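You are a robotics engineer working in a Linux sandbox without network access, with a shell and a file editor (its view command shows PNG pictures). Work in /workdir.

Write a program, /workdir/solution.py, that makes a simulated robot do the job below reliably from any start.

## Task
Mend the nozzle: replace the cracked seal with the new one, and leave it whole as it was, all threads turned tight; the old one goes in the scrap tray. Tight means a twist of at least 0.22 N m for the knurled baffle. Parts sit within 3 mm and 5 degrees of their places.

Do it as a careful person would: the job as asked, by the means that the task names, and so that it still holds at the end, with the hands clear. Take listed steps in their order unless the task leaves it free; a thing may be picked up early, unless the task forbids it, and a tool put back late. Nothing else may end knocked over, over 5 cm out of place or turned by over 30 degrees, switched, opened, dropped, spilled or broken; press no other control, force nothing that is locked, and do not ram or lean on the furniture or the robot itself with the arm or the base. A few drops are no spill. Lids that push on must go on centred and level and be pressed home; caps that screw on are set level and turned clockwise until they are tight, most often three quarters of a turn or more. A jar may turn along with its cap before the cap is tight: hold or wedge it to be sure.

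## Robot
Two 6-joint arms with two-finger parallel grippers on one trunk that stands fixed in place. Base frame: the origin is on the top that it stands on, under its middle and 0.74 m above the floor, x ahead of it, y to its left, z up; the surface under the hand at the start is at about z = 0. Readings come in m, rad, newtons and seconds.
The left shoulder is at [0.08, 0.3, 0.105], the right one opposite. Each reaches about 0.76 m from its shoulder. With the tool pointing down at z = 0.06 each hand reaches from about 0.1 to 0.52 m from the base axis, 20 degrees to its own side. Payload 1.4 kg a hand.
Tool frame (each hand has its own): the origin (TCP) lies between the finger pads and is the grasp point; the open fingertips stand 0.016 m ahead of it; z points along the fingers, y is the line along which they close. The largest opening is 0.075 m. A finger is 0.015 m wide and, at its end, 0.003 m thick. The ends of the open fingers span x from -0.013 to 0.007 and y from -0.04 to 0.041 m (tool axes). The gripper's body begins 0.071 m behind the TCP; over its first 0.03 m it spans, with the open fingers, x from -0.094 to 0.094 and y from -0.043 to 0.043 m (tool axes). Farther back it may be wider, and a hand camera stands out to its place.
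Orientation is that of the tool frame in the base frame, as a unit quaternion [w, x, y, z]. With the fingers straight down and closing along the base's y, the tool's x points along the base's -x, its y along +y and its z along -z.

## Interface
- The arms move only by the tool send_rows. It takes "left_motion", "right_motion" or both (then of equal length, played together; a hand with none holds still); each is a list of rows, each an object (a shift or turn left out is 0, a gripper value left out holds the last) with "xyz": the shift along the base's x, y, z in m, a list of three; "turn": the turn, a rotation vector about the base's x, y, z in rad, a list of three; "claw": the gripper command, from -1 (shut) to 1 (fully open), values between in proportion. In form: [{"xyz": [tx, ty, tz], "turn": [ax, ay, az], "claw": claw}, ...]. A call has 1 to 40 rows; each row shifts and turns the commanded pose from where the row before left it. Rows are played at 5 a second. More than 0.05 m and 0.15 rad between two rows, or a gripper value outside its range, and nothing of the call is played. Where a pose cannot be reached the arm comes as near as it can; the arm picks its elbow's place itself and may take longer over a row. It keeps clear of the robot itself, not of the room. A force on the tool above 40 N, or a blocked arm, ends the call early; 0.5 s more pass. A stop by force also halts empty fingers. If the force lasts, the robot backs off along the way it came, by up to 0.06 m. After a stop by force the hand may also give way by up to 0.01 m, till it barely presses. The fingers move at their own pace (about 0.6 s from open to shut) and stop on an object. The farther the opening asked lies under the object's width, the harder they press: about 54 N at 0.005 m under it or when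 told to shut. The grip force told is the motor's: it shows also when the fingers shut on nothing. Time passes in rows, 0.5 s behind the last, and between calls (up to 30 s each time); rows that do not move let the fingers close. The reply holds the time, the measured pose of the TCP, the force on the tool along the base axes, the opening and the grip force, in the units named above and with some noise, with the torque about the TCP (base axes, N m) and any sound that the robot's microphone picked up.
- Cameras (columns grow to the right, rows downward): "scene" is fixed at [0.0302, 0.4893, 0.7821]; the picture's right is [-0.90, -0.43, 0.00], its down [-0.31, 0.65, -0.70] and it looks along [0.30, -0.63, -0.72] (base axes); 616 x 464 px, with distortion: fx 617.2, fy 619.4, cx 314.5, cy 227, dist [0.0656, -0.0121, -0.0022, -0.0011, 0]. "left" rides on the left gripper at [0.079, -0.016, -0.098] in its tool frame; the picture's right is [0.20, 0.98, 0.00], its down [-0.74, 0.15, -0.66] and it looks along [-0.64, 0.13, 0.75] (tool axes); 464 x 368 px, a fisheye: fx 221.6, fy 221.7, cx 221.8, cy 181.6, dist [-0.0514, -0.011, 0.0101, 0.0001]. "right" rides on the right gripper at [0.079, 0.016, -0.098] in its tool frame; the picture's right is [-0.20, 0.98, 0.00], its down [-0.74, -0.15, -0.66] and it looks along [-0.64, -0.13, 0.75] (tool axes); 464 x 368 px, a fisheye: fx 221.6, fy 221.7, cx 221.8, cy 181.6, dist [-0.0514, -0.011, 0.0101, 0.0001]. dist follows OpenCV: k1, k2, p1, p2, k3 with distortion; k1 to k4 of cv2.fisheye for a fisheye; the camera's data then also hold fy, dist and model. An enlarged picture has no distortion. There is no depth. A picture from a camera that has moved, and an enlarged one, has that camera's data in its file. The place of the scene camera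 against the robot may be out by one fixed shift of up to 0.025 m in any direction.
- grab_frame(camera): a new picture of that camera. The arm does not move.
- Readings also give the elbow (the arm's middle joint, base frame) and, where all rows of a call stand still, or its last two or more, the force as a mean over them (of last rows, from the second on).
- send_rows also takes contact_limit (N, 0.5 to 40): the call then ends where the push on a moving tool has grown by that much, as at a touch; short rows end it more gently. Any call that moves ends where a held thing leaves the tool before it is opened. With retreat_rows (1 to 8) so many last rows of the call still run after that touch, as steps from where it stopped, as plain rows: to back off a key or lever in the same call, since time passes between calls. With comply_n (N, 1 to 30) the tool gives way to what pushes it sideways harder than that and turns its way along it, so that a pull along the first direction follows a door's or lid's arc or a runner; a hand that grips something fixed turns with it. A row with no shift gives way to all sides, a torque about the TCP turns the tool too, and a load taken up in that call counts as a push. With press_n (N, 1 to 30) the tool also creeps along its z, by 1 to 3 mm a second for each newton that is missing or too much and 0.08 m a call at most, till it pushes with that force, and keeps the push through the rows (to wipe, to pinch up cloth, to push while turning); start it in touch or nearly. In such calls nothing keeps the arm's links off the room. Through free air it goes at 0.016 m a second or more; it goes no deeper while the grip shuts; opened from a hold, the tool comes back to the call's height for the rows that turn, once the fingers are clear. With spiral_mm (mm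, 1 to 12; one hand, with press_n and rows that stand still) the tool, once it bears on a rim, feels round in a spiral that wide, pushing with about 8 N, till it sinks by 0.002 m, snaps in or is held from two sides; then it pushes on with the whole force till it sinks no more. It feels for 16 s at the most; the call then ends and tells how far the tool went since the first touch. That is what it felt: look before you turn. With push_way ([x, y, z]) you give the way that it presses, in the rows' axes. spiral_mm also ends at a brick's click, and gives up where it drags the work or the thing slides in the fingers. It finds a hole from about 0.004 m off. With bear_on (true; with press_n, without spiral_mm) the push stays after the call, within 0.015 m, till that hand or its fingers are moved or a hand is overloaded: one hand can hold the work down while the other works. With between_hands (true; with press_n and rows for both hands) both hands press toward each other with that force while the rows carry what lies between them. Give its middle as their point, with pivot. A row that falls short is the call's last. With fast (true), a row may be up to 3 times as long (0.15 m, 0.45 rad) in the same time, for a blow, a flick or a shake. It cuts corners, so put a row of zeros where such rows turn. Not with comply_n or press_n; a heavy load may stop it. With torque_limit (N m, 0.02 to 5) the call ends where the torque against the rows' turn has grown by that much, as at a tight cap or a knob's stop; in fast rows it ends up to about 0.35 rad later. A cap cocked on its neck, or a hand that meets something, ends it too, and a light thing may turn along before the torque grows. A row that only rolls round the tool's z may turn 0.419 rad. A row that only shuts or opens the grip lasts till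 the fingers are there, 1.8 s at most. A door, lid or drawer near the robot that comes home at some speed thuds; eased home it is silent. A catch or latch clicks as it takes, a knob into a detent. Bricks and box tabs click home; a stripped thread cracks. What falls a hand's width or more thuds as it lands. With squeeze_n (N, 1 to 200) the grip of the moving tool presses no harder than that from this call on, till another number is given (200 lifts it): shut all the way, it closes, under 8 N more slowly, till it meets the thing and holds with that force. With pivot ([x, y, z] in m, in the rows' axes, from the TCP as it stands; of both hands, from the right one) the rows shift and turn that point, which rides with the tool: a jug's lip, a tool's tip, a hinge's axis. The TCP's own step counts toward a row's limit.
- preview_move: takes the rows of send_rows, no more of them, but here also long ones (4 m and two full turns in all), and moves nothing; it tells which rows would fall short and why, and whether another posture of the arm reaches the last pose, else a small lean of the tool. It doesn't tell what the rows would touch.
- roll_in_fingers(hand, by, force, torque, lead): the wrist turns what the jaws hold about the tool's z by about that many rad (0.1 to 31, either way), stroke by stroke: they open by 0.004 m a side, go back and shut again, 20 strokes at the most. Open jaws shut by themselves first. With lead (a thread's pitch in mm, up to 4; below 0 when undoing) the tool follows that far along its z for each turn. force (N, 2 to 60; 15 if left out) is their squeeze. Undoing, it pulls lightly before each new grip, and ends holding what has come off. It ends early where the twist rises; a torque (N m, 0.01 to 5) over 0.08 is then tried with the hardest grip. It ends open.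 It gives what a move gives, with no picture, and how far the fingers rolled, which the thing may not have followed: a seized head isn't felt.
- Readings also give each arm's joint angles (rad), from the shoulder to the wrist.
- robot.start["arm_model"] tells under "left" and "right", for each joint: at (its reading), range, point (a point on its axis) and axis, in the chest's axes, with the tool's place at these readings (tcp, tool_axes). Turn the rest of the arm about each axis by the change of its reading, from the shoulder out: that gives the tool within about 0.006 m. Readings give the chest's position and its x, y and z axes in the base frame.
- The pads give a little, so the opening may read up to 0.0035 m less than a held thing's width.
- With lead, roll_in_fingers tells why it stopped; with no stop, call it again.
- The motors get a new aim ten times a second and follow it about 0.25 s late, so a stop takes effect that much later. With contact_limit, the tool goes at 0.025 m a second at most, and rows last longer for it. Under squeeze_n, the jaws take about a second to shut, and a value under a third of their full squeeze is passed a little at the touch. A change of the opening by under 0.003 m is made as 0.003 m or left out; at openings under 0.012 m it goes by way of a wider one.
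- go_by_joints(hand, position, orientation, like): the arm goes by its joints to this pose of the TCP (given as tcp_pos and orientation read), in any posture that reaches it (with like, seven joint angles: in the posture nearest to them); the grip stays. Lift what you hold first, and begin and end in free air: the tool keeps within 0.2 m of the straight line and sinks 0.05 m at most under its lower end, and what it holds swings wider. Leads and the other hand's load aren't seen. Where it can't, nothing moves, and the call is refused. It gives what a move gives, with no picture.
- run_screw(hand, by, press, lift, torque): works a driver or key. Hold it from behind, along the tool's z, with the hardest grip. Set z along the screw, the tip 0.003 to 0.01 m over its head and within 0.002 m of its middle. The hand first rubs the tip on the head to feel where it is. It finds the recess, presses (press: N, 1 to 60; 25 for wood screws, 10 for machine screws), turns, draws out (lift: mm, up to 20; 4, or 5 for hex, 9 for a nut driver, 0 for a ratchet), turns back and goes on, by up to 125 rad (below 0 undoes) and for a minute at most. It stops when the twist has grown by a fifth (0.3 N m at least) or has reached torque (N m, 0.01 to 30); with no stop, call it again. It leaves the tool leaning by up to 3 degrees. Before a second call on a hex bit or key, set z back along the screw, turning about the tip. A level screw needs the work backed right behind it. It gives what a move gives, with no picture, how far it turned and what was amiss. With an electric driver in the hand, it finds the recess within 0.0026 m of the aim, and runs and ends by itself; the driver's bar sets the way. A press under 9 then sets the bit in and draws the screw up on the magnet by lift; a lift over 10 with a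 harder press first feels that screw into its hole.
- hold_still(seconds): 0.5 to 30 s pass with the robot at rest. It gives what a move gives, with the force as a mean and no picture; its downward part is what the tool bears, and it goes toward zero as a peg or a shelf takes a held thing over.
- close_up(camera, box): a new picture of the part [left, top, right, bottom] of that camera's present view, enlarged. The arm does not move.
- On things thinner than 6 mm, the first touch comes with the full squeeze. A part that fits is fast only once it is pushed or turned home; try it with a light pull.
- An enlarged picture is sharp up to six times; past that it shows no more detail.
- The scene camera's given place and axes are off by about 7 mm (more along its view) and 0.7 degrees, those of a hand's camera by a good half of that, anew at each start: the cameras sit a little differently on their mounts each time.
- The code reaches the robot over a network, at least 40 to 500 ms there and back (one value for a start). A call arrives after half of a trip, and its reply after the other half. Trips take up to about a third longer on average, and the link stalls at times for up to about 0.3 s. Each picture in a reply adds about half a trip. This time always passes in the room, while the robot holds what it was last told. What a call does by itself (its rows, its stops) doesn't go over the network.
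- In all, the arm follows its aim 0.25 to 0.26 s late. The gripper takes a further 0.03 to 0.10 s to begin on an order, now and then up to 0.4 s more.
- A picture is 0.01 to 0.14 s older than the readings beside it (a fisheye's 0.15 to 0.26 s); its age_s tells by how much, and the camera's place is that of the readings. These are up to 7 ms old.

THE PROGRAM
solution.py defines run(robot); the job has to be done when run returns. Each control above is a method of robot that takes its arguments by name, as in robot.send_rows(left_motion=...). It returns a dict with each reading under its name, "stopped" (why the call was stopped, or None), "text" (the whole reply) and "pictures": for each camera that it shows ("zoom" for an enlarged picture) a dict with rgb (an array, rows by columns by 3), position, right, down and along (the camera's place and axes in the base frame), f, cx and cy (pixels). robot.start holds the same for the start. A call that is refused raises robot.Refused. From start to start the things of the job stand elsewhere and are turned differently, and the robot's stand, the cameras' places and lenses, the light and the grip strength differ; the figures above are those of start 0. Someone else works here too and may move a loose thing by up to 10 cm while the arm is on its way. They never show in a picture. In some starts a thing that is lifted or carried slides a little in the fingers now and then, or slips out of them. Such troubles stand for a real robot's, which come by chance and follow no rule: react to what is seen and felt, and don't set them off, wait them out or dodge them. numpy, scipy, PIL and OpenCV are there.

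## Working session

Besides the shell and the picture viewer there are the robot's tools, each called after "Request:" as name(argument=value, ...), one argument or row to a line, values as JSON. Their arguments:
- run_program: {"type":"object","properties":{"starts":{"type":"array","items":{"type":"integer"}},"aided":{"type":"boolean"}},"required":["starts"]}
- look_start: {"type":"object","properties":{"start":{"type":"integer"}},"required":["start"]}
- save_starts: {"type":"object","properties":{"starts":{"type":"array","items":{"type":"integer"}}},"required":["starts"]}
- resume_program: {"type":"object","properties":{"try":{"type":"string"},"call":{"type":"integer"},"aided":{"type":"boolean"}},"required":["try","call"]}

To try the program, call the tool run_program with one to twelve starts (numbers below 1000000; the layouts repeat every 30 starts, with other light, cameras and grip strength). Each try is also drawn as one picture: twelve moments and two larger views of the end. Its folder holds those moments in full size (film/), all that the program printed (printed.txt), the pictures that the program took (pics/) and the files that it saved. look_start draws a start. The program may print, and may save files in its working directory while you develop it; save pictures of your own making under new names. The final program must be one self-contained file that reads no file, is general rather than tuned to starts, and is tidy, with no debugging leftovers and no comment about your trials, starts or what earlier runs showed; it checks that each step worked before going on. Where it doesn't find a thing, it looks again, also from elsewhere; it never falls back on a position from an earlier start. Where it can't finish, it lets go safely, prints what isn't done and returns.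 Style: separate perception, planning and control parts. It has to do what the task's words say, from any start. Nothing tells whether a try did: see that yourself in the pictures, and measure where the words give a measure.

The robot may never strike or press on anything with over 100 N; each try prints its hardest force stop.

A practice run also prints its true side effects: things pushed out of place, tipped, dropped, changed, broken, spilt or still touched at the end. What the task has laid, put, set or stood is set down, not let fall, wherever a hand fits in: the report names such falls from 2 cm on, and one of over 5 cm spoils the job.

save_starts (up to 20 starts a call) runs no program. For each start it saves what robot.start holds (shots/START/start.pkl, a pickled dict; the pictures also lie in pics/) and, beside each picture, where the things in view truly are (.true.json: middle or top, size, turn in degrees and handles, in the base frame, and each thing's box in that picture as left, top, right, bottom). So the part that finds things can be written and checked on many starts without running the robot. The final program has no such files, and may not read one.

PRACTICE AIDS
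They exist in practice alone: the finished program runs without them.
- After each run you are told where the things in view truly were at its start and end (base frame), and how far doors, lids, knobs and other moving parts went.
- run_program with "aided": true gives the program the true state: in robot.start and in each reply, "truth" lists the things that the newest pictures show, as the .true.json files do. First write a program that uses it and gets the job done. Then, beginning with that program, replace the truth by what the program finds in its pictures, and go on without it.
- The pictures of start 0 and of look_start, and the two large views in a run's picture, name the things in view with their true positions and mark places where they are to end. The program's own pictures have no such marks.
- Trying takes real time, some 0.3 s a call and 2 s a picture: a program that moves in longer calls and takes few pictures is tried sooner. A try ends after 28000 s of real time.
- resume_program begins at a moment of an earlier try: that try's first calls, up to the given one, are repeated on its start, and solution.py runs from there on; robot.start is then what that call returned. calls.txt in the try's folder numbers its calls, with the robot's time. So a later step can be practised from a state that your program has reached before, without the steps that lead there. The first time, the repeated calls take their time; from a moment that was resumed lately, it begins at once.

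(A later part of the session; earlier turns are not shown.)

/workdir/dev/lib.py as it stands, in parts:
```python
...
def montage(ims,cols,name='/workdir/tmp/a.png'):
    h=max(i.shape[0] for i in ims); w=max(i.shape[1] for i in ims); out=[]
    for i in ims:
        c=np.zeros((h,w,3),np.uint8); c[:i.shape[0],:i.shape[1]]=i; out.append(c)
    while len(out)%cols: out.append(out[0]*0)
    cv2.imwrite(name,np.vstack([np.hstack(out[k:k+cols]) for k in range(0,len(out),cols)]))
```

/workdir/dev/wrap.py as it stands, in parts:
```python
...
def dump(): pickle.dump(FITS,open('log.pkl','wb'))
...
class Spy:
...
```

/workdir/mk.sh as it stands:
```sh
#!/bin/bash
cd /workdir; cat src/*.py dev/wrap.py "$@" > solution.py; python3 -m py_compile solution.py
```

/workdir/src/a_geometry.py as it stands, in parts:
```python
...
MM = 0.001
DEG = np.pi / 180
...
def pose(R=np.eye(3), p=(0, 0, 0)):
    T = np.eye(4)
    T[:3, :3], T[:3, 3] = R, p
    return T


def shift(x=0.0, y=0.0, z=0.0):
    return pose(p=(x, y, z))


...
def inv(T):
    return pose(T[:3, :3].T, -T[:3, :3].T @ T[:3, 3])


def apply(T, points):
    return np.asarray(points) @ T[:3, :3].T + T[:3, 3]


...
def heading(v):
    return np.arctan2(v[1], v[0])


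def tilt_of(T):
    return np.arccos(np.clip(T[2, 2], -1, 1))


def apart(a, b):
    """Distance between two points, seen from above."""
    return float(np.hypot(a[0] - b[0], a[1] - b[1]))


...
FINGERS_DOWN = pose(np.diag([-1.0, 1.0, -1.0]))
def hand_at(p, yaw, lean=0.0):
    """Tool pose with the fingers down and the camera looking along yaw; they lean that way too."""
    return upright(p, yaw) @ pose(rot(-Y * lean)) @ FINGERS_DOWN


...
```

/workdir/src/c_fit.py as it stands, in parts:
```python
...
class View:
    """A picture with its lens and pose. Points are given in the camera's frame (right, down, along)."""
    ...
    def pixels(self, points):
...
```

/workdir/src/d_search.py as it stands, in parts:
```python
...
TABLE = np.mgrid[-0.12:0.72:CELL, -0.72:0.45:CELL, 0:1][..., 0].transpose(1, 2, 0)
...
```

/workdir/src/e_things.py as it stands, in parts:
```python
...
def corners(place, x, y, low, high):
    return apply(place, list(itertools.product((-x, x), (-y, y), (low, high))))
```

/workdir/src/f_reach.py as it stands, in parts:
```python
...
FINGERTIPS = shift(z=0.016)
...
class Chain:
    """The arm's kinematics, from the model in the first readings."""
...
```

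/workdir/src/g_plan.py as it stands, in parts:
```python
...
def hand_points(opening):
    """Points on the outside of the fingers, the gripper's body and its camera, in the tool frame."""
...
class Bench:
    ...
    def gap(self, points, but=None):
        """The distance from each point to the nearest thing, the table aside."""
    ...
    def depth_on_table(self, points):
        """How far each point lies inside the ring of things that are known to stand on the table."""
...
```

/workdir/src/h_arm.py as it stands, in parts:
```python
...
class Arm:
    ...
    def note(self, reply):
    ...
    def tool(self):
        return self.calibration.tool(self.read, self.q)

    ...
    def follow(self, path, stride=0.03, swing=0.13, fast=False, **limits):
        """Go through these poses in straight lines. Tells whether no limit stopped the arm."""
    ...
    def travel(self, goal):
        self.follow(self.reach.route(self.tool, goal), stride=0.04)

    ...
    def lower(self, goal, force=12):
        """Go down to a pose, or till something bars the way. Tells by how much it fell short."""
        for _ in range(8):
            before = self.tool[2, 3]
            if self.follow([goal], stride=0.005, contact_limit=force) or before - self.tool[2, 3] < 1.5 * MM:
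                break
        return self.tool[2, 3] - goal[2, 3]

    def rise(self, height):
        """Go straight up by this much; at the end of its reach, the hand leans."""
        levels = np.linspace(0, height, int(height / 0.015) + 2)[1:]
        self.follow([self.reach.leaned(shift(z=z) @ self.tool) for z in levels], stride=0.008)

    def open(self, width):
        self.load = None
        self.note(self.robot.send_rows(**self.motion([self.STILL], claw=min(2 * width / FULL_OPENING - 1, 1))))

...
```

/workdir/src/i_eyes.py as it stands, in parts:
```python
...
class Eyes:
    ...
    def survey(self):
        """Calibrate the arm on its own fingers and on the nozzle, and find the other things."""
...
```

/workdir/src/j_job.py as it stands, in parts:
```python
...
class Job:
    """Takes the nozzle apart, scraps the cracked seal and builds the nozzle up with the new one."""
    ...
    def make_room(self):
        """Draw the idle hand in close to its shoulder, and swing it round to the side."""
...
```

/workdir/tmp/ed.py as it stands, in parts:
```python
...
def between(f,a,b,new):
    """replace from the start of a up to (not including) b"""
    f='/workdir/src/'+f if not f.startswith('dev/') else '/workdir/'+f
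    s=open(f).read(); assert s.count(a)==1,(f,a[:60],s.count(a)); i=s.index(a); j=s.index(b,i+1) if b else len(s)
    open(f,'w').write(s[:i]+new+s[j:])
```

```bash
cd /workdir && cut -c1-220 runs/020_start9/dev.txt | sed -n '1,62p' | grep -v "fit #.* nozzle\|stroke\|grip  "; for d in runs/020_*; do grep -h " dq " $d/dev.txt | cut -c14-120; done
```

```text
[  4    8.7]    fit #1 fingers 1.00 [ 265.8 -235.3  183.3] tilt[7.9 2.8] yaw -162 
[ 20   45.0] == find scrap tray
[ 23   49.7]    fit #10 scrap tray 0.73 [ 231.1 -362.1   -2.1] tilt[-0.   0.6] yaw 90 true[ 235. -355.    0.] yaw -90.0 tilt 0
[ 23   49.7] == find new seal
[ 26   56.3]    fit #11 new seal 0.77 [116.9 -65.8   6.5] tilt[-0.4 -0.9] yaw 76 true[115. -64.   0.] yaw 129.0 tilt 0
[ 26   56.3]    dq [ 0.01  0.05  0.27 -2.68 -3.36  2.86] nozzle [ 230.9 -119.9    2.3] tilt[0. 0.] yaw -89 true[ 230. -115.   47.] yaw -90.0 tilt 0 leaflet [421.4 -37.4   2.3] tilt[0. 0.] yaw -14 true[514. -57.   0.] yaw
[ 27   56.3] == put_aside knurled baffle
[ 27   56.3] == take_off knurled baffle
[ 30   60.4]    fit #12 knurled baffle 0.84 [ 230.  -119.2  109.2] tilt[ 0.  -0.3] yaw -89 true[ 230. -115.  106.] yaw -90.0 tilt 0
[ 33   64.2] short 1.2  p[ 230.  -120.6  128.5] tilt[0.3 0.2] yaw 46.7 f[1.6 2.6 0.8] tq[-0.05  0.04  0.02] gap 55.0 gf 0.1
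[ 33   64.2] == unscrew knurled baffle
[ 60  149.3]    stop send_rows {'fast': False, 'contact_limit': 10} ['stopped in row 4 (right hand): the force on the tool changed'] z 0.1348 f [1.5, 1.3, 0.1] gap 0.0356
[ 60  149.3] pull       p[  1.4  -0.8 130.1] tilt[0.5 0.7] yaw 154.1 f[1.5 1.3 0.1] tq[ 0.07 -0.03  0.  ] gap 35.6 gf 26.4 stopped in row 4 (right hand): the force on the tool changed by as much as was asked; the command
[ 66  165.8] pull       p[  0.9  -1.2 133.9] tilt[0.5 0.5] yaw 154.6 f[-1.4 -1.6 -3.4] tq[ 0.03 -0.06 -0.06] gap 35.6 gf 28.9
[ 68  167.0]    fit #14 knurled baffle 0.89 [ 231.2 -119.4  126. ] tilt[-0.5  0.2] yaw 153 true[ 229. -116.  120.] yaw -40.0 tilt 1
[ 68  167.0]    held [  0.2   0.1 -17.5] tilt[ 0.4 -0.7] yaw -1
[ 69  167.0] == set_down knurled baffle
[ 72  177.8]    stop send_rows {'fast': False, 'contact_limit': 12} ['stopped in row 9 (right hand): the force on the tool changed'] z 0.0268 f [-3.4, -6.2, -1.2] gap 0.0356
[ 73  179.2]    stop send_rows {'fast': False, 'contact_limit': 12} ['stopped in row 3 (right hand): the force on the tool changed'] z 0.0269 f [1.1, 3.2, 3.1] gap 0.0356
[ 73  179.2] short 9.5  p[226.8  10.9  25.5] tilt[0.5 0.2] yaw 61.7 f[1.1 3.2 3.1] tq[ 0.06 -0.02 -0.01] gap 35.6 gf 29.0 stopped in row 3 (right hand): the force on the tool changed by as much as was asked; the commande
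[ 73  179.2] !! set_down something is in the way of the knurled baffle
[ 73  179.2] !! put_aside something is in the way of the knurled baffle
[ 73  179.2] == get_clear knurled baffle
[ 74  183.9] == put_aside knurled baffle
[ 75  183.9]    fit #15 knurled baffle 0.87 [228.7  13.9 129.3] tilt[-1.9 -4.4] yaw 61 true[231.  16. 119.] yaw -133.0 tilt 4
[ 75  183.9]    held [  0.2   0.2 -17.3] tilt[-0.  -0.9] yaw -1
[ 76  183.9] == set_down knurled baffle
[ 79  191.3]    stop send_rows {'fast': False, 'contact_limit': 12} ['stopped in row 8 (right hand): the force on the tool changed'] z 0.0301 f [-1.7, -3.6, -1.4] gap 0.0356
[ 80  192.7]    stop send_rows {'fast': False, 'contact_limit': 12} ['stopped in row 3 (right hand): the force on the tool changed'] z 0.0298 f [-2.8, -5.8, -1.2] gap 0.0356
[ 80  192.7] short 12.6 p[119.8  34.4  28.3] tilt[ 0.7 -0. ] yaw 79.6 f[-2.8 -5.8 -1.2] tq[-0.04  0.   -0.07] gap 35.6 gf 29.0 stopped in row 3 (right hand): the force on the tool changed by as much as was asked; the com
[ 80  192.7] !! set_down something is in the way of the knurled baffle
[ 80  192.7] !! put_aside something is in the way of the knurled baffle
[ 80  192.7] == get_clear knurled baffle
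[ 81  197.3] == put_aside knurled baffle
[ 82  197.3]    fit #16 knurled baffle 0.88 [121.4  37.5 129.5] tilt[-0.8 -3.7] yaw 79 true[124.  41. 116.] yaw -115.0 tilt 3
[ 82  197.3]    held [  0.4   0.3 -17.1] tilt[-0.9 -0.9] yaw -1
[ 83  197.3] == set_down knurled baffle
[ 86  208.1]    stop send_rows {'fast': False, 'contact_limit': 12} ['stopped in row 9 (right hand): the force on the tool changed'] z 0.0244 f [-2.2, -2.9, 0.4] gap 0.0356
[ 87  209.5]    stop send_rows {'fast': False, 'contact_limit': 12} ['stopped in row 3 (right hand): the force on the tool changed'] z 0.0244 f [-2.6, -1.3, 0.5] gap 0.0356
[ 87  209.5] short 6.2  p[347.7 -72.2  21.8] tilt[ 0.4 -1.3] yaw 68.3 f[-2.6 -1.3  0.5] tq[ 0.   -0.01  0.  ] gap 35.6 gf 29.4 stopped in row 3 (right hand): the force on the tool changed by as much as was asked; the com
   dq [-0.    0.29  0.15  0.39  0.18 -0.07] nozzle [ 316.  -130.1    0.1] tilt[0. 0.] yaw -45 true[ 315. -1
   dq [ 0.01  0.19  0.25 -0.44  1.29  2.38] nozzle [281.7 -62.8  -0.3] tilt[0. 0.] yaw -90 true[280. -65.  
   dq [-0.01  0.2   0.69  1.1   1.26 -2.56] nozzle [281.  -63.4  -0.6] tilt[0. 0.] yaw -90 true[280. -65.  
   dq [0.   0.27 0.18 0.14 0.9  0.32] nozzle [ 316.  -130.    -0.3] tilt[0. 0.] yaw -46 true[ 315. -131.   
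   dq [ 0.    0.13  0.28 -1.11 -0.72 -0.58] nozzle [ 314.6 -130.2   -0.4] tilt[0. 0.] yaw -44 true[ 315. -1
   dq [-0.01  0.35  0.32  5.32 -0.61  3.28] nozzle [ 231.7 -111.1   -2.2] tilt[0. 0.] yaw -90 true[ 230. -1
   dq [ 0.01  0.24  0.33 -1.1  -0.56  0.68] nozzle [279.9 -64.7   0.3] tilt[0. 0.] yaw -90 true[280. -65.  
   dq [ 0.    0.33  0.41  1.44  1.91 -1.41] nozzle [ 317.7 -128.4    0.1] tilt[0. 0.] yaw -46 true[ 315. -1
   dq [-0.    0.3  -0.03 -2.62  1.07 -3.43] nozzle [ 231.6 -113.1    0. ] tilt[0. 0.] yaw -90 true[ 230. -1
   dq [-0.01  0.2   0.43 -0.79 -1.84  0.02] nozzle [ 314.2 -131.6   -0. ] tilt[0. 0.] yaw -45 true[ 315. -1
   dq [-0.    0.15  0.33  0.65 -2.31  0.12] nozzle [ 228.6 -117.4    0.4] tilt[0. 0.] yaw -89 true[ 230. -1
   dq [ 0.01  0.05  0.27 -2.68 -3.36  2.86] nozzle [ 230.9 -119.9    2.3] tilt[0. 0.] yaw -89 true[ 230. -1
```

```bash
cd /workdir && cat dev/mix.py dev/lib.py; python3 dev/mix.py 3 020_11:41,42,44 020_25:66,70,71
```

```text
# usage: mix.py cols run:idx ...
exec(open('/workdir/dev/lib.py').read())
import functools
@functools.cache
def log(r): return pickle.load(open(glob.glob(f'/workdir/runs/{r.replace("_","_start")}/log.pkl')[0],'rb'))
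ims=[]
for a in sys.argv[2:]:
    r,ii=a.split(':')
    for i in ii.split(','):
        l=log(r)[int(i)]; v=load_view(l); ims.append(overlay(v,l['fits'],f"{r}:{i} "+' '.join(f"{f['name'][:4]} {f['score']:.2f}" for f in l['fits']),s=1.0))
montage(ims,int(sys.argv[1]))
import sys,glob,json,pickle,time,numpy as np,cv2
exec(''.join(open(f).read() for f in sorted(glob.glob('/workdir/src/*.py'))))
np.set_printoptions(precision=3,suppress=True,linewidth=200)
def load_view(l):
    pic=dict(l['pic'])
    if pic['rgb'].ndim<3: pic['rgb']=cv2.imdecode(pic['rgb'],1)
    v=View(pic)
    if 'cam' in l: v.pose=l['cam']
    if l.get('blocked') is not None: v.blocked=np.unpackbits(l['blocked'])[:v.height*v.width].reshape(v.height,v.width)
    return v
def overlay(v,fits,text='',s=1.4):
    im=cv2.resize(v.rgb[:,:,::-1],None,fx=s,fy=s,interpolation=cv2.INTER_CUBIC)
    for f in fits:
        uv,sh,su=(f.uv,f.shown,f.support) if not isinstance(f,dict) else (f['uv'],f['shown'],f['support'])
        for p,a,b in zip(uv,sh,su):
            if a: cv2.circle(im,tuple(int(round(((c+.5)*s-.5)*16)) for c in p),20,(0,255,0) if b>0.3 else (255,0,255),-1,cv2.LINE_AA,4)
    cv2.putText(im,text,(5,20),0,0.6,(255,255,0),2); return im
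def montage(ims,cols,name='/workdir/tmp/a.png'):
    h=max(i.shape[0] for i in ims); w=max(i.shape[1] for i in ims); out=[]
    for i in ims:
        c=np.zeros((h,w,3),np.uint8); c[:i.shape[0],:i.shape[1]]=i; out.append(c)
    while len(out)%cols: out.append(out[0]*0)
    cv2.imwrite(name,np.vstack([np.hstack(out[k:k+cols]) for k in range(0,len(out),cols)]))
```

View /workdir/tmp/a.png

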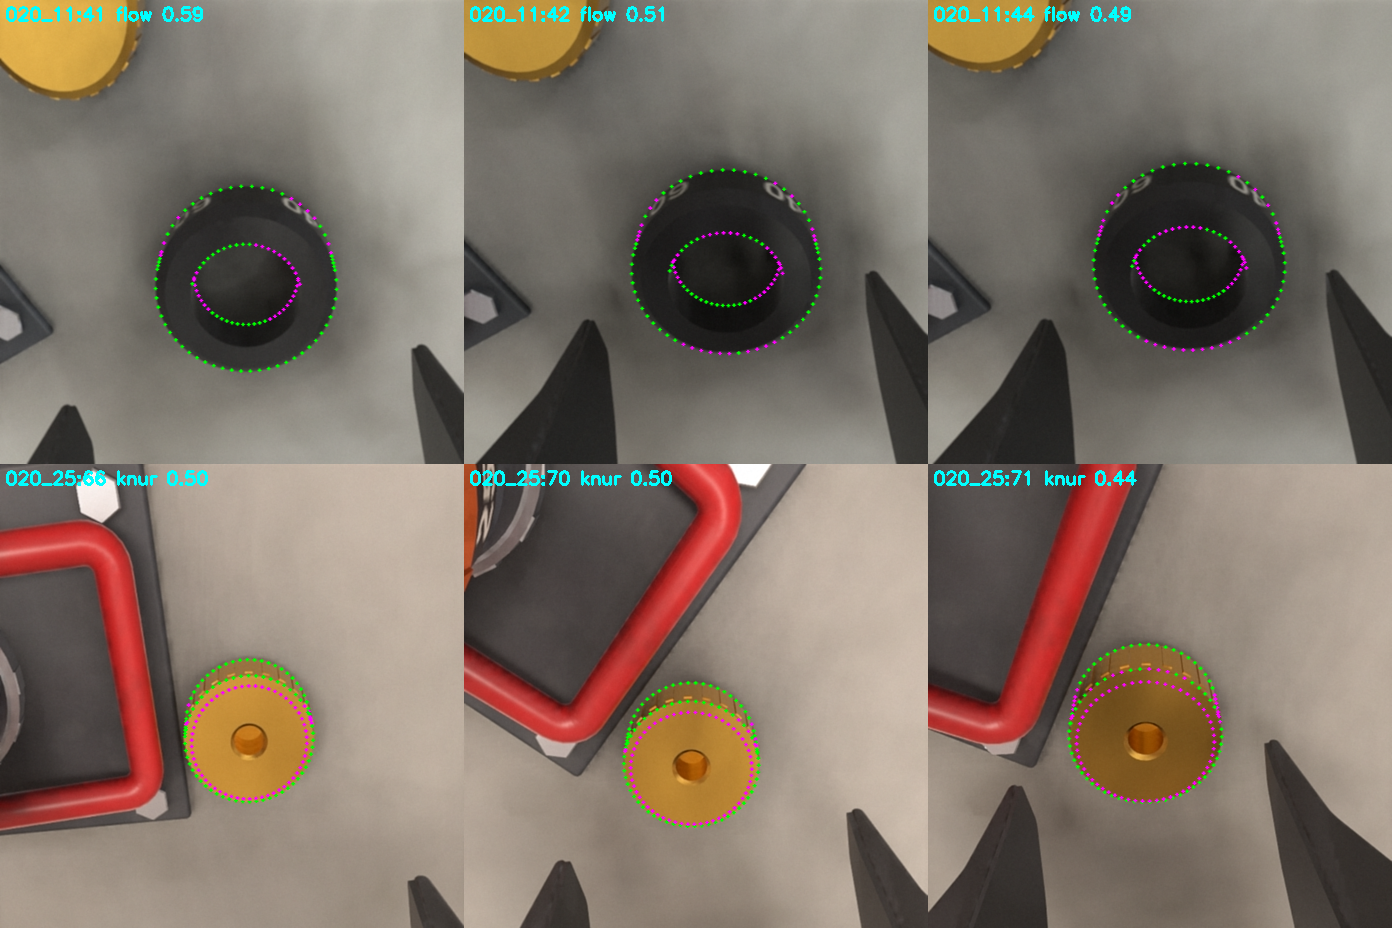

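```bash
cd /workdir && grep -h "the command" runs/020_start9/dev.txt | head -1 | cut -c140-700; cat tmp/ed.py; cat dev/t3.py; sed -n 1,12p runs/020_start25/calls.txt | cut -c1-150; python3 - <<'E'
exec(open('/workdir/dev/lib.py').read())
s=pickle.load(open(glob.glob('/workdir/shots/*/start.pkl')[0],'rb'))
c=Chain(s,'right'); print(c.range/DEG, c.home/DEG, c.points, c.axes)
E
```

```text
 (right hand): the force on the tool changed by as much as was asked; the commanded pose now lies on the row's line, as far along as the tool got
def sub(f,a,b):
    f='/workdir/src/'+f if not f.startswith('dev/') else '/workdir/'+f
    s=open(f).read(); assert s.count(a)==1,(f,a[:60],s.count(a)); open(f,'w').write(s.replace(a,b))
def between(f,a,b,new):
    """replace from the start of a up to (not including) b"""
    f='/workdir/src/'+f if not f.startswith('dev/') else '/workdir/'+f
    s=open(f).read(); assert s.count(a)==1,(f,a[:60],s.count(a)); i=s.index(a); j=s.index(b,i+1) if b else len(s)
    open(f,'w').write(s[:i]+new+s[j:])
def run(robot):
    l=Arm(Spy(robot),'left'); L=l.chain.base
    def st(t): note(t,brief(l.tool@FINGERS_DOWN),'q',l.q,'elbow',l.reply['left_elbow'],extra(l.reply))
    note(l.chain.range.T, l.chain.axes)
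    for r in (.22,.18,.15):
        l.follow([hand_at(polar(L,r,0,.17),0)]); st(f'in {r}')
        for b in (.3,.6,.9,1.2,1.6):
            l.follow([hand_at(polar(L,r,b,.17),b)]); st(f'swing {b}')
        l.follow([hand_at(polar(L,r,b,.17),b) for b in (1.2,.9,.6,.3,0)])
1 5.5 s send_rows
2 8.1 s send_rows
3 8.2 s grab_frame
4 8.3 s close_up
5 14.5 s send_rows
6 14.6 s grab_frame
7 18.4 s send_rows
8 18.4 s close_up
9 22.4 s send_rows
10 22.4 s close_up
11 28.3 s send_rows
12 28.3 s close_up
[[-148.  173.]
 [ -88.  118.]
 [   2.  175.]
 [ -88.   88.]
 [   2.  178.]
 [-118.  118.]] [ 0.2  24.88 72.79 81.94 89.7   0.65] [[ 0.06  -0.3    0.064]
 [ 0.08  -0.3    0.105]
 [ 0.191 -0.3    0.345]
 [ 0.442 -0.299  0.372]
 [ 0.482 -0.299  0.298]
 [ 0.443 -0.299  0.262]] [[ 0.     0.     1.   ]
 [-0.003  1.     0.   ]
 [-0.003  1.     0.   ]
 [-0.003  1.     0.   ]
 [-1.    -0.003 -0.007]
 [ 0.007  0.005 -1.   ]]
```

```bash
cd /workdir && cat > tmp/e.py <<'E'
exec(open('/workdir/tmp/ed.py').read())
between('h_arm.py','    def lower(self','    def rise(','''    def lower(self, goal, force=12):
        """Go down to a pose, or till something bars the way. Tells by how much it fell short."""
        for _ in range(8):
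            before = self.tool[2, 3]
            self.follow([goal], stride=0.005, contact_limit=force)
            if self.tool[2, 3] - goal[2, 3] < 2.5 * MM or before - self.tool[2, 3] < MM:
                break
        return self.tool[2, 3] - goal[2, 3]

''')
E
python3 tmp/e.py
cat > dev/t4.py <<'E'
def run(robot):
    job=Job(Spy(robot)); job.make_room(); job.eyes.survey(); a=job.arm; b=job.bench
    spots=TABLE[::4,::4].reshape(-1,3); d=np.linalg.norm((spots-job.reach.base)[:,:2],axis=1); spots=spots[(d>.24)&(d<.33)]
    g=np.minimum(b.gap(spots+Z*.005),b.depth_on_table(spots)+.07); p=spots[g.argmax()]; note('spot',p,g.max())
    yaw=heading(p-job.reach.base)+np.pi/2
    for op in (.055,):
      a.open(op)
      for lean in (0,-35,-45,-55,-65,35,45,55,65):
        T=lambda z: hand_at(p+Z*z,yaw,lean*DEG)@inv(FINGERTIPS)
        low=apply(T(0),hand_points(op))[:,2].min()
        a.travel(T(-low+.035))
        for k in range(14):
            z0=a.tool[2,3]
            a.follow([shift(z=-.012)@a.tool],stride=.004,contact_limit=8)
            if z0-a.tool[2,3]<.0015: break
        P=apply(a.tool,hand_points(op))
        note('lean',lean,'tips z',round((a.tool@FINGERTIPS)[2,3]*1000,1),'model lowest',round(P[:,2].min()*1000,1),hand_points(op)[P[:,2].argmin()]*1000,'tilt',round(tilt_of(a.tool@FINGERS_DOWN)/DEG,1),a.force,a.torque)
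        a.rise(.04)
    dump()
E
./mk.sh dev/t4.py
```

```text
(no output)
```

Request:
run_program(
  starts=[2],
  aided=true,
)

```text
start 2: the program crashed; ended at 77 s after 34 calls; force stops 0; side effects: none; picture: runs/021_start2/film.png
truly, at the start (base frame, m): new seal middle [0.267, 0.148, 0.006], turned -107.0 degrees; flow ring middle [0.28, -0.065, 0.054], turned -90.0 degrees; pattern sleeve middle [0.28, -0.065, 0.078], turned -90.0 degrees; toothed ring middle [0.28, -0.065, 0.1], turned -90.0 degrees; knurled baffle middle [0.28, -0.065, 0.114], turned -90.0 degrees; cracked seal middle [0.28, -0.065, 0.042], turned -90.0 degrees; scrap tray top [0.285, -0.305, 0.004], turned -90.0 degrees; scrap tray middle [0.285, -0.305, 0.015], turned -90.0 degrees; leaflet middle [0.501, 0.031, 0.133], turned -101.0 degrees
truly, at the end (base frame, m): new seal middle [0.267, 0.148, 0.006], turned -107.0 degrees; flow ring middle [0.28, -0.065, 0.054], turned -90.0 degrees; pattern sleeve middle [0.28, -0.065, 0.078], turned -90.0 degrees; toothed ring middle [0.28, -0.065, 0.1], turned -90.0 degrees; knurled baffle middle [0.28, -0.065, 0.114], turned -90.0 degrees; scrap tray top [0.285, -0.305, 0.004], turned -90.0 degrees; scrap tray middle [0.285, -0.305, 0.015], turned -90.0 degrees; leaflet middle [0.501, 0.031, 0.133], turned -101.0 degrees; gauge rest middle [0.325, 0.8, 0.01], turned -90.0 degrees
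Traceback (most recent call last):
  File "solution.py", line 1604, in run
    a.travel(T(-low+.035))
    ~~~~~~~~^^^^^^^^^^^^^^
  File "solution.py", line 1001, in travel
    self.follow(self.reach.route(self.tool, goal), stride=0.04)
    ~~~~~~~~~~~^^^^^^^^^^^^^^^^^^^^^^^^^^^^^^^^^^^^^^^^^^^^^^^^
  File "solution.py", line 995, in follow
    raise Trouble("the arm was stopped on its way")
<run_path>.Trouble: the arm was stopped on its way
```

```bash
cd /workdir && tail -8 runs/021_start2/dev.txt | cut -c1-330
```

```text
[ 23   52.9] == find new seal
[ 26   60.3]    fit #11 new seal 0.82 [267.6 151.    2.3] tilt[-0.1 -0.6] yaw 65 true[267. 148.   0.] yaw -107.0 tilt 0
[ 26   60.3]    dq [ 0.01  0.21  0.41 -1.12 -0.56  0.78] nozzle [280.  -65.    0.2] tilt[0. 0.] yaw -90 true[280. -65.  47.] yaw -90.0 tilt 0 leaflet [407.5  44.5   0.2] tilt[0. 0.] yaw -11 true[501.  31.   0.] yaw -101.0 tilt 0
[ 26   60.3] spot [ 0.13 -0.06  0.  ] 0.08999655168313486
[ 31   71.2]    stop send_rows {'fast': False, 'contact_limit': 8} ['stopped in row 4 (right hand): the force on the tool changed'] z 0.0189 f [-2.0, -1.7, 0.5] gap 0.0549
[ 32   72.3]    stop send_rows {'fast': False, 'contact_limit': 8} ['stopped in row 3 (right hand): the force on the tool changed'] z 0.0187 f [-1.6, -3.3, 0.6] gap 0.0549
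[ 32   72.3] lean 0 tips z 3.2 model lowest 3.1 [  7.  -30.5  16. ] tilt 0.1 [-1.6 -3.3  0.6] [ 0.14 -0.04  0.02]
[ 34   77.2]    text ["right hand out of reach, approached as far as the arm can: row 11 (row 11: the arm would meet the robot's body; short by 0.038 m and 0.035 rad)"]
```

```bash
cd /workdir && sed -i 's/spots=spots\[(d>.24)&(d<.33)\]/spots=spots[(d>.24)\&(d<.36)\&(spots[:,0]>.2)]/; s/b.depth_on_table(spots)+.07/b.depth_on_table(spots)+.1/' dev/t4.py && sed -i 's/^        a.travel(T(-low+.035))/        if not a.may_go(T(-low)): note(lean,"no"); continue\n        a.travel(T(-low+.035))/' dev/t4.py && ./mk.sh dev/t4.py
```

```text
(no output)
```

Request:
run_program(
  starts=[9],
  aided=true,
)

```text
start 9: the program crashed; ended at 101 s after 50 calls; force stops 0; side effects: none; picture: runs/022_start9/film.png
truly, at the start (base frame, m): new seal middle [0.115, -0.064, 0.006], turned 129.0 degrees; flow ring middle [0.23, -0.115, 0.054], turned -90.0 degrees; pattern sleeve middle [0.23, -0.115, 0.078], turned -90.0 degrees; toothed ring middle [0.23, -0.115, 0.1], turned -90.0 degrees; knurled baffle middle [0.23, -0.115, 0.114], turned -90.0 degrees; cracked seal middle [0.23, -0.115, 0.042], turned -90.0 degrees; scrap tray top [0.235, -0.355, 0.004], turned -90.0 degrees; scrap tray middle [0.235, -0.355, 0.015], turned -90.0 degrees; leaflet middle [0.514, -0.057, 0.133], turned -106.0 degrees
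truly, at the end (base frame, m): new seal middle [0.115, -0.064, 0.006], turned 129.0 degrees; flow ring middle [0.23, -0.115, 0.054], turned -90.0 degrees; pattern sleeve middle [0.23, -0.115, 0.078], turned -90.0 degrees; toothed ring middle [0.23, -0.115, 0.1], turned -90.0 degrees; knurled baffle middle [0.23, -0.115, 0.114], turned -90.0 degrees; cracked seal middle [0.23, -0.115, 0.042], turned -90.0 degrees; scrap tray top [0.235, -0.355, 0.004], turned -90.0 degrees; leaflet middle [0.514, -0.057, 0.133], turned -106.0 degrees; gauge rest middle [0.275, 0.75, 0.01], turned -90.0 degrees; scrap tray middle [0.235, -0.355, 0.015], turned -90.0 degrees
Traceback (most recent call last):
  File "solution.py", line 1605, in run
    a.travel(T(-low+.035))
    ~~~~~~~~^^^^^^^^^^^^^^
  File "solution.py", line 1001, in travel
    self.follow(self.reach.route(self.tool, goal), stride=0.04)
    ~~~~~~~~~~~^^^^^^^^^^^^^^^^^^^^^^^^^^^^^^^^^^^^^^^^^^^^^^^^
  File "solution.py", line 995, in follow
    raise Trouble("the arm was stopped on its way")
<run_path>.Trouble: the arm was stopped on its way
```

```bash
cd /workdir && sed -n '/spot/,$p' runs/022_start9/dev.txt | grep -v "stop send" | cut -c1-250
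```

```text
[ 26   60.3] spot [0.2  0.02 0.  ] 0.07392348112215918
[ 33   72.6] lean 0 tips z 10.6 model lowest 10.6 [-6.  30.5 16. ] tilt 0.1 [-1.5 -5.2 -1.1] [-0.05  0.03 -0.03]
[ 40   84.5] lean -35 tips z 18.0 model lowest 13.7 [-95.   52.5 -50. ] tilt 36.8 [ 0.7 -4.1 -0.2] [ 0.01 -0.07 -0.01]
[ 47   95.4] lean -45 tips z 33.9 model lowest 11.6 [-95.   52.5 -50. ] tilt 45.6 [ 0.2 -2.6  0.1] [ 0.05 -0.03 -0.01]
[ 50  100.5]    text ['right hand out of reach, approached as far as the arm can: row 9 (row 9: joint 4 at its end (1 is at the shoulder); short by 0.016 m and 0.087 rad)']
```

```bash
cd /workdir && cat > tmp/zs.py <<'E'
exec(open('/workdir/dev/lib.py').read())
for d in sorted(glob.glob('/workdir/runs/020_*')):
    L=pickle.load(open(d+'/log.pkl','rb')); rows={}
    for l in L:
        for f in l['fits']:
            t=l['truth'].get(f['name'])
            if t and f['score']>.5 and l['load'] is None and t['foot_top_z'][0]<.005 and t['tilt']<3 and f['name']!='scrap tray' and l['tool'][2,3]<.06:
                p=f['place'][:3,3]; r=apart(p,(.06,-.3)); e=(p-np.array([*t['centre'][:2],t['foot_top_z'][0]]))*1000
                rows[round(r,2)]=e[2]
    nz=[f['place'][2,3]*1000 for l in L for f in l['fits'] if f['name']=='nozzle' and f['score']>.6]
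    print(d[-8:],'nozzle z %.1f'%np.median(nz),' '.join(f'{r}:{e:+.0f}' for r,e in sorted(rows.items())))
E
python3 tmp/zs.py
```

```text
0_start1 nozzle z -0.1 0.19:-1 0.23:-1 0.29:+2 0.31:+2
_start10 nozzle z -0.2 0.18:+0 0.26:-0 0.36:+2 0.37:+1 0.53:+2
_start11 nozzle z -0.8 0.34:-0 0.42:+1
_start14 nozzle z -0.6 0.17:+0 0.22:-1 0.28:-2 0.31:+1
_start17 nozzle z -0.5 0.21:-1 0.28:-2 0.31:+1 0.36:+3
_start19 nozzle z -2.7 0.2:-2 0.31:-3 0.33:-3 0.37:-5 0.38:-4
0_start2 nozzle z 0.8 0.17:+1 0.19:+2 0.25:+1 0.33:+3 0.49:+3
_start25 nozzle z -0.2 0.17:+1 0.18:-0 0.27:-2 0.31:+2
_start28 nozzle z 0.3 0.16:+0 0.2:+2 0.23:-2 0.33:+3 0.36:+2
0_start3 nozzle z -0.5 0.22:-1 0.28:-2 0.31:+1 0.43:+3
0_start5 nozzle z 1.1 0.19:+2 0.33:+4 0.36:+2 0.47:+5
0_start9 nozzle z 3.6 0.24:+7 0.25:-1 0.32:+3 0.37:+4
```

```bash
cd /workdir && sed -i 's/for lean in (0,-35,-45,-55,-65,35,45,55,65)/for lean in (0,40,47,54,61)/; s/^    yaw=heading(p-job.reach.base)+np.pi\/2/    yaw=heading(p-job.reach.base)-1.0/' dev/t4.py && ./mk.sh dev/t4.py
```

```text
(no output)
```

Request:
run_program(
  starts=[9],
  aided=true,
)

```text
start 9: the program ran to its end; ended at 105 s after 53 calls; force stops 1, the hardest at 45 N; side effects: none; picture: runs/023_start9/film.png
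truly, at the start (base frame, m): new seal middle [0.115, -0.064, 0.006], turned 129.0 degrees; flow ring middle [0.23, -0.115, 0.054], turned -90.0 degrees; pattern sleeve middle [0.23, -0.115, 0.078], turned -90.0 degrees; toothed ring middle [0.23, -0.115, 0.1], turned -90.0 degrees; knurled baffle middle [0.23, -0.115, 0.114], turned -90.0 degrees; cracked seal middle [0.23, -0.115, 0.042], turned -90.0 degrees; scrap tray top [0.235, -0.355, 0.004], turned -90.0 degrees; scrap tray middle [0.235, -0.355, 0.015], turned -90.0 degrees; leaflet middle [0.514, -0.057, 0.133], turned -106.0 degrees
truly, at the end (base frame, m): new seal middle [0.115, -0.064, 0.006], turned 129.0 degrees; flow ring middle [0.23, -0.115, 0.054], turned -90.0 degrees; pattern sleeve middle [0.23, -0.115, 0.078], turned -90.0 degrees; toothed ring middle [0.23, -0.115, 0.1], turned -90.0 degrees; knurled baffle middle [0.23, -0.115, 0.114], turned -90.0 degrees; cracked seal middle [0.23, -0.115, 0.042], turned -90.0 degrees; scrap tray top [0.235, -0.355, 0.004], turned -90.0 degrees; leaflet middle [0.514, -0.057, 0.133], turned -106.0 degrees; gauge rest middle [0.275, 0.75, 0.01], turned -90.0 degrees; scrap tray middle [0.235, -0.355, 0.015], turned -90.0 degrees
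```

```bash
cd /workdir && sed -n '/spot/,$p' runs/023_start9/dev.txt | grep -v "stop send" | cut -c1-250
```

```text
[ 26   60.7] spot [0.2  0.02 0.  ] 0.07395429551559426
[ 33   72.2] lean 0 tips z 8.9 model lowest 8.7 [ -6.  -30.5  16. ] tilt 1.1 [-2.6 -5.4  0. ] [0.06 0.   0.04]
[ 39   82.8] lean 40 tips z 23.6 model lowest 19.1 [  7.  -30.5  16. ] tilt 38.9 [ 1.9 -2.4 -0.2] [0.06 0.44 0.12]
[ 43   89.0] lean 47 tips z 43.5 model lowest 37.3 [ 7.  30.5 16. ] tilt 45.8 [ 0.9 -3.9 -1.8] [0.01 0.01 0.01]
[ 48   96.5] lean 54 tips z 59.5 model lowest 45.2 [ 95.  32. -82.] tilt 51.5 [ 2.3 -2.3  2.5] [0.03 0.79 0.18]
[ 52  102.5] lean 61 tips z 80.3 model lowest 47.9 [ 95.  32. -82.] tilt 59.1 [ 2.2 -3.  16.5] [-0.27  2.45  0.12]
[ 53  104.7]    text ['stops so far: 1, the hardest at 45 N']
```

```bash
cd /workdir && ls runs/023_start9/film | head -20; python3 - <<'E'
import cv2,glob,numpy as np
fs=sorted(glob.glob('/workdir/runs/023_start9/film/*'))
ims=[cv2.imread(f) for f in fs]; print([i.shape for i in ims][:2])
sel=[ims[i] for i in (7,9,10,11)]
h,w=sel[0].shape[:2]
sel=[cv2.resize(i,(700,int(700*i.shape[0]/i.shape[1]))) for i in sel]
cv2.imwrite('/workdir/tmp/a.png',np.vstack([np.hstack(sel[:2]),np.hstack(sel[2:])]))
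E
```

```text
00_0s.png
01_7s.png
02_27s.png
03_32s.png
04_47s.png
05_53s.png
06_66s.png
07_72s.png
08_85s.png
09_91s.png
10_103s.png
11_105s.png
[(400, 640, 3), (400, 640, 3)]
```

View /workdir/tmp/a.png

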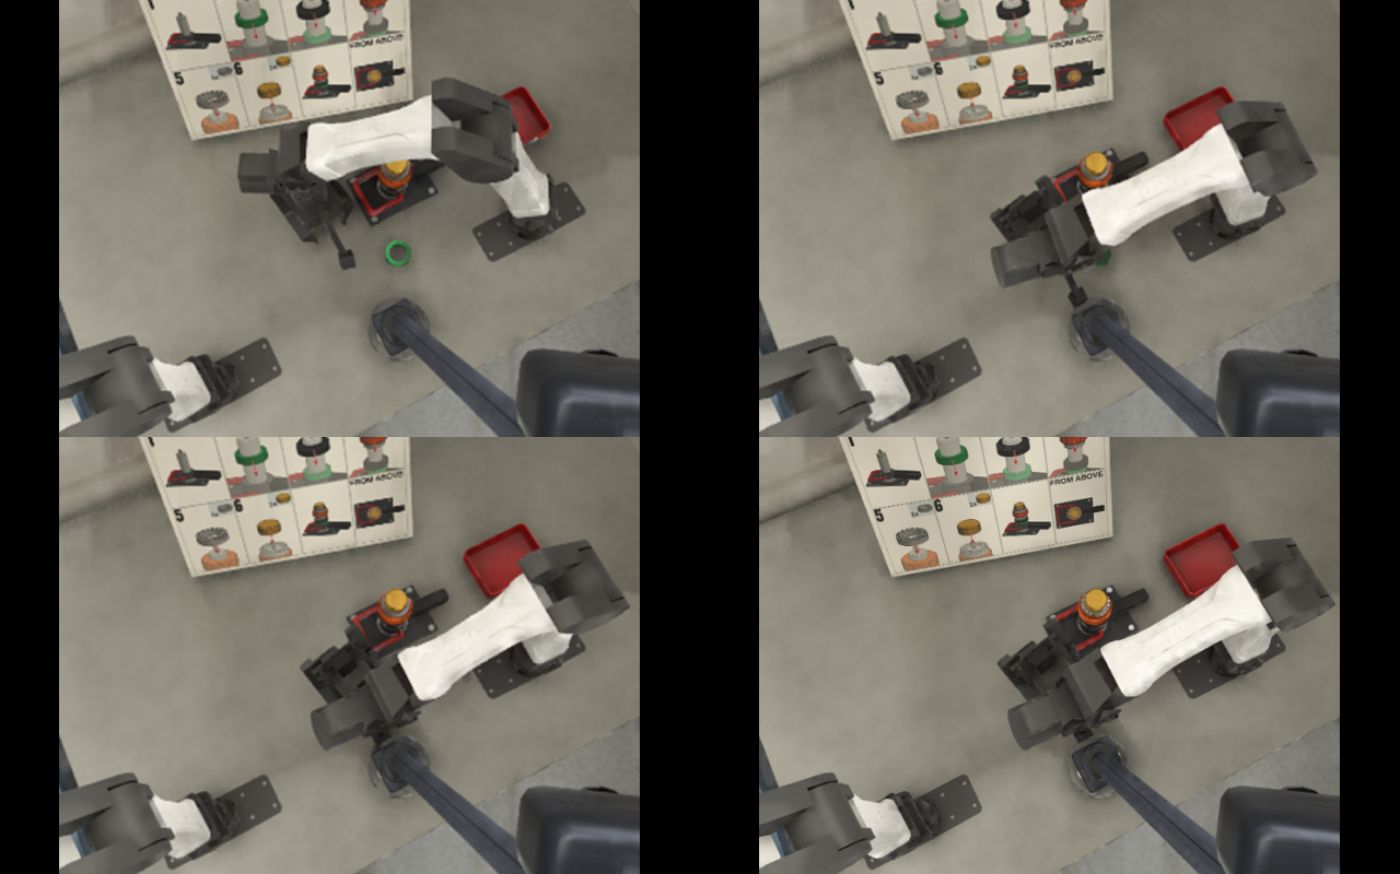

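```bash
cd /workdir && cat > tmp/h.py <<'E'
exec(open('/workdir/dev/lib.py').read())
ims=[]
for f in sorted(glob.glob('/workdir/shots/*/start.pkl'))[:2]:
  s=pickle.load(open(f,'rb')); v=View(s['pictures']['scene'])
  for side in ('right',):
    w,x,y,z=s[side+'_orientation']; T=pose(Rotation.from_quat([x,y,z,w]).as_matrix(),s[side+'_tcp_pos'])
    im=cv2.resize(v.rgb[:,:,::-1],None,fx=4,fy=4,interpolation=cv2.INTER_CUBIC)
    im=(255*(im/255.)**.6).astype(np.uint8)
    def dots(P,c):
        for p in v.pixels(apply(inv(v.pose),apply(T,P))): cv2.circle(im,tuple(int(q*4+2) for q in p),2,c,-1)
    dots(hand_points(.075),(0,255,0)); dots(corners(shift(.127,0,-.09),.013,.013,-.013,.013),(0,0,255))
    c=v.pixels(apply(inv(v.pose),apply(T,[[0,0,-.08]])))[0]*4; c=c.astype(int)
    ims.append(im[max(c[1]-300,0):c[1]+300,max(c[0]-350,0):c[0]+350])
montage(ims,2)
E
python3 tmp/h.py
```

```text
(no output)
```

View /workdir/tmp/a.png

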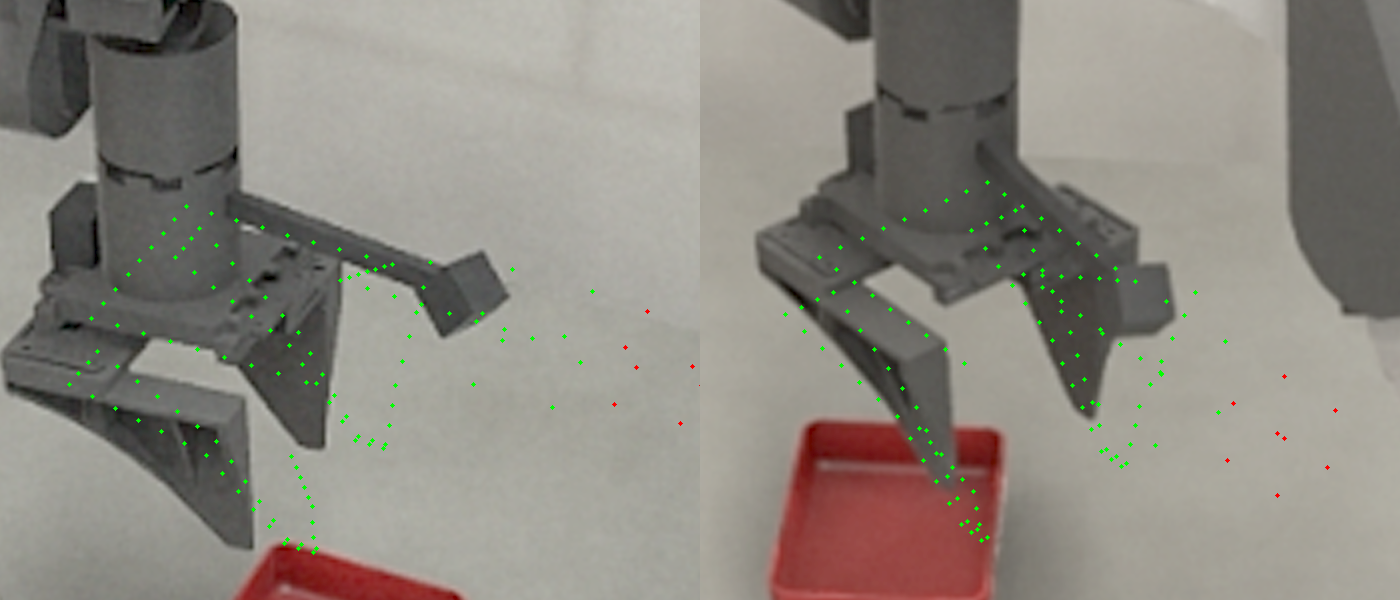

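```bash
cd /workdir && sed -i 's/^    yaw=heading(p-job.reach.base)-1.0/    p=np.array([.35,-.27,0]); yaw=heading(p-job.reach.base)-1.4/; s/for lean in (0,40,47,54,61)/for lean in (0,44,50,56)/' dev/t4.py && ./mk.sh dev/t4.py
```

```text
(no output)
```

Request:
run_program(
  starts=[9],
  aided=true,
)

```text
start 9: the program crashed; ended at 103 s after 50 calls; force stops 0; side effects: none; picture: runs/024_start9/film.png
truly, at the start (base frame, m): new seal middle [0.115, -0.064, 0.006], turned 129.0 degrees; flow ring middle [0.23, -0.115, 0.054], turned -90.0 degrees; pattern sleeve middle [0.23, -0.115, 0.078], turned -90.0 degrees; toothed ring middle [0.23, -0.115, 0.1], turned -90.0 degrees; knurled baffle middle [0.23, -0.115, 0.114], turned -90.0 degrees; cracked seal middle [0.23, -0.115, 0.042], turned -90.0 degrees; scrap tray top [0.235, -0.355, 0.004], turned -90.0 degrees; scrap tray middle [0.235, -0.355, 0.015], turned -90.0 degrees; leaflet middle [0.514, -0.057, 0.133], turned -106.0 degrees
truly, at the end (base frame, m): new seal middle [0.115, -0.064, 0.006], turned 129.0 degrees; flow ring middle [0.23, -0.115, 0.054], turned -90.0 degrees; pattern sleeve middle [0.23, -0.115, 0.078], turned -90.0 degrees; toothed ring middle [0.23, -0.115, 0.1], turned -90.0 degrees; knurled baffle middle [0.23, -0.115, 0.114], turned -90.0 degrees; scrap tray top [0.235, -0.355, 0.004], turned -90.0 degrees; scrap tray middle [0.235, -0.355, 0.015], turned -90.0 degrees; leaflet middle [0.516, -0.056, 0.133], turned -106.0 degrees; gauge rest middle [0.275, 0.75, 0.01], turned -90.0 degrees
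Traceback (most recent call last):
  File "solution.py", line 1604, in run
    if not a.may_go(T(-low)): note(lean,"no"); continue
           ~~~~~~~~^^^^^^^^^
  File "solution.py", line 986, in may_go
    steps = self.steps_through(self.reach.route(self.tool, goal)[::-3][::-1], 0.3, 1.0)
                               ~~~~~~~~~~~~~~~~^^^^^^^^^^^^^^^^^
  File "solution.py", line 731, in route
    up, over = self.raised(start), self.raised(goal)
                                   ~~~~~~~~~~~^^^^^^
  File "solution.py", line 722, in raised
    return self.leaned(shift(z=max(TRAVEL_HEIGHT - T[2, 3], 0)) @ T)
           ~~~~~~~~~~~^^^^^^^^^^^^^^^^^^^^^^^^^^^^^^^^^^^^^^^^^^^^^^
  File "solution.py", line 719, in leaned
    raise Trouble("a place is out of the arm's reach")
<run_path>.Trouble: a place is out of the arm's reach
```

```bash
cd /workdir && sed -n '/spot/,$p' runs/024_start9/dev.txt | grep -v "stop send" | cut -c1-250
```

```text
[ 26   59.4] spot [0.2  0.02 0.  ] 0.07438507773277495
[ 34   76.4] lean 0 tips z -0.9 model lowest -1.3 [ 7.  30.5 16. ] tilt 0.7 [-5.  -2.3  1.2] [ 0.   -0.04  0.  ]
[ 41   88.6] lean 44 tips z 7.9 model lowest 2.4 [ 7.  30.5 16. ] tilt 45.0 [-2.1  3.2  2.9] [ 0.05 -0.18  0.12]
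[ 49  100.9] lean 50 tips z 8.6 model lowest -3.9 [ 95.  32. -82.] tilt 51.1 [-1.7  1.5  0.5] [-0.02 -0.1   0.08]
```

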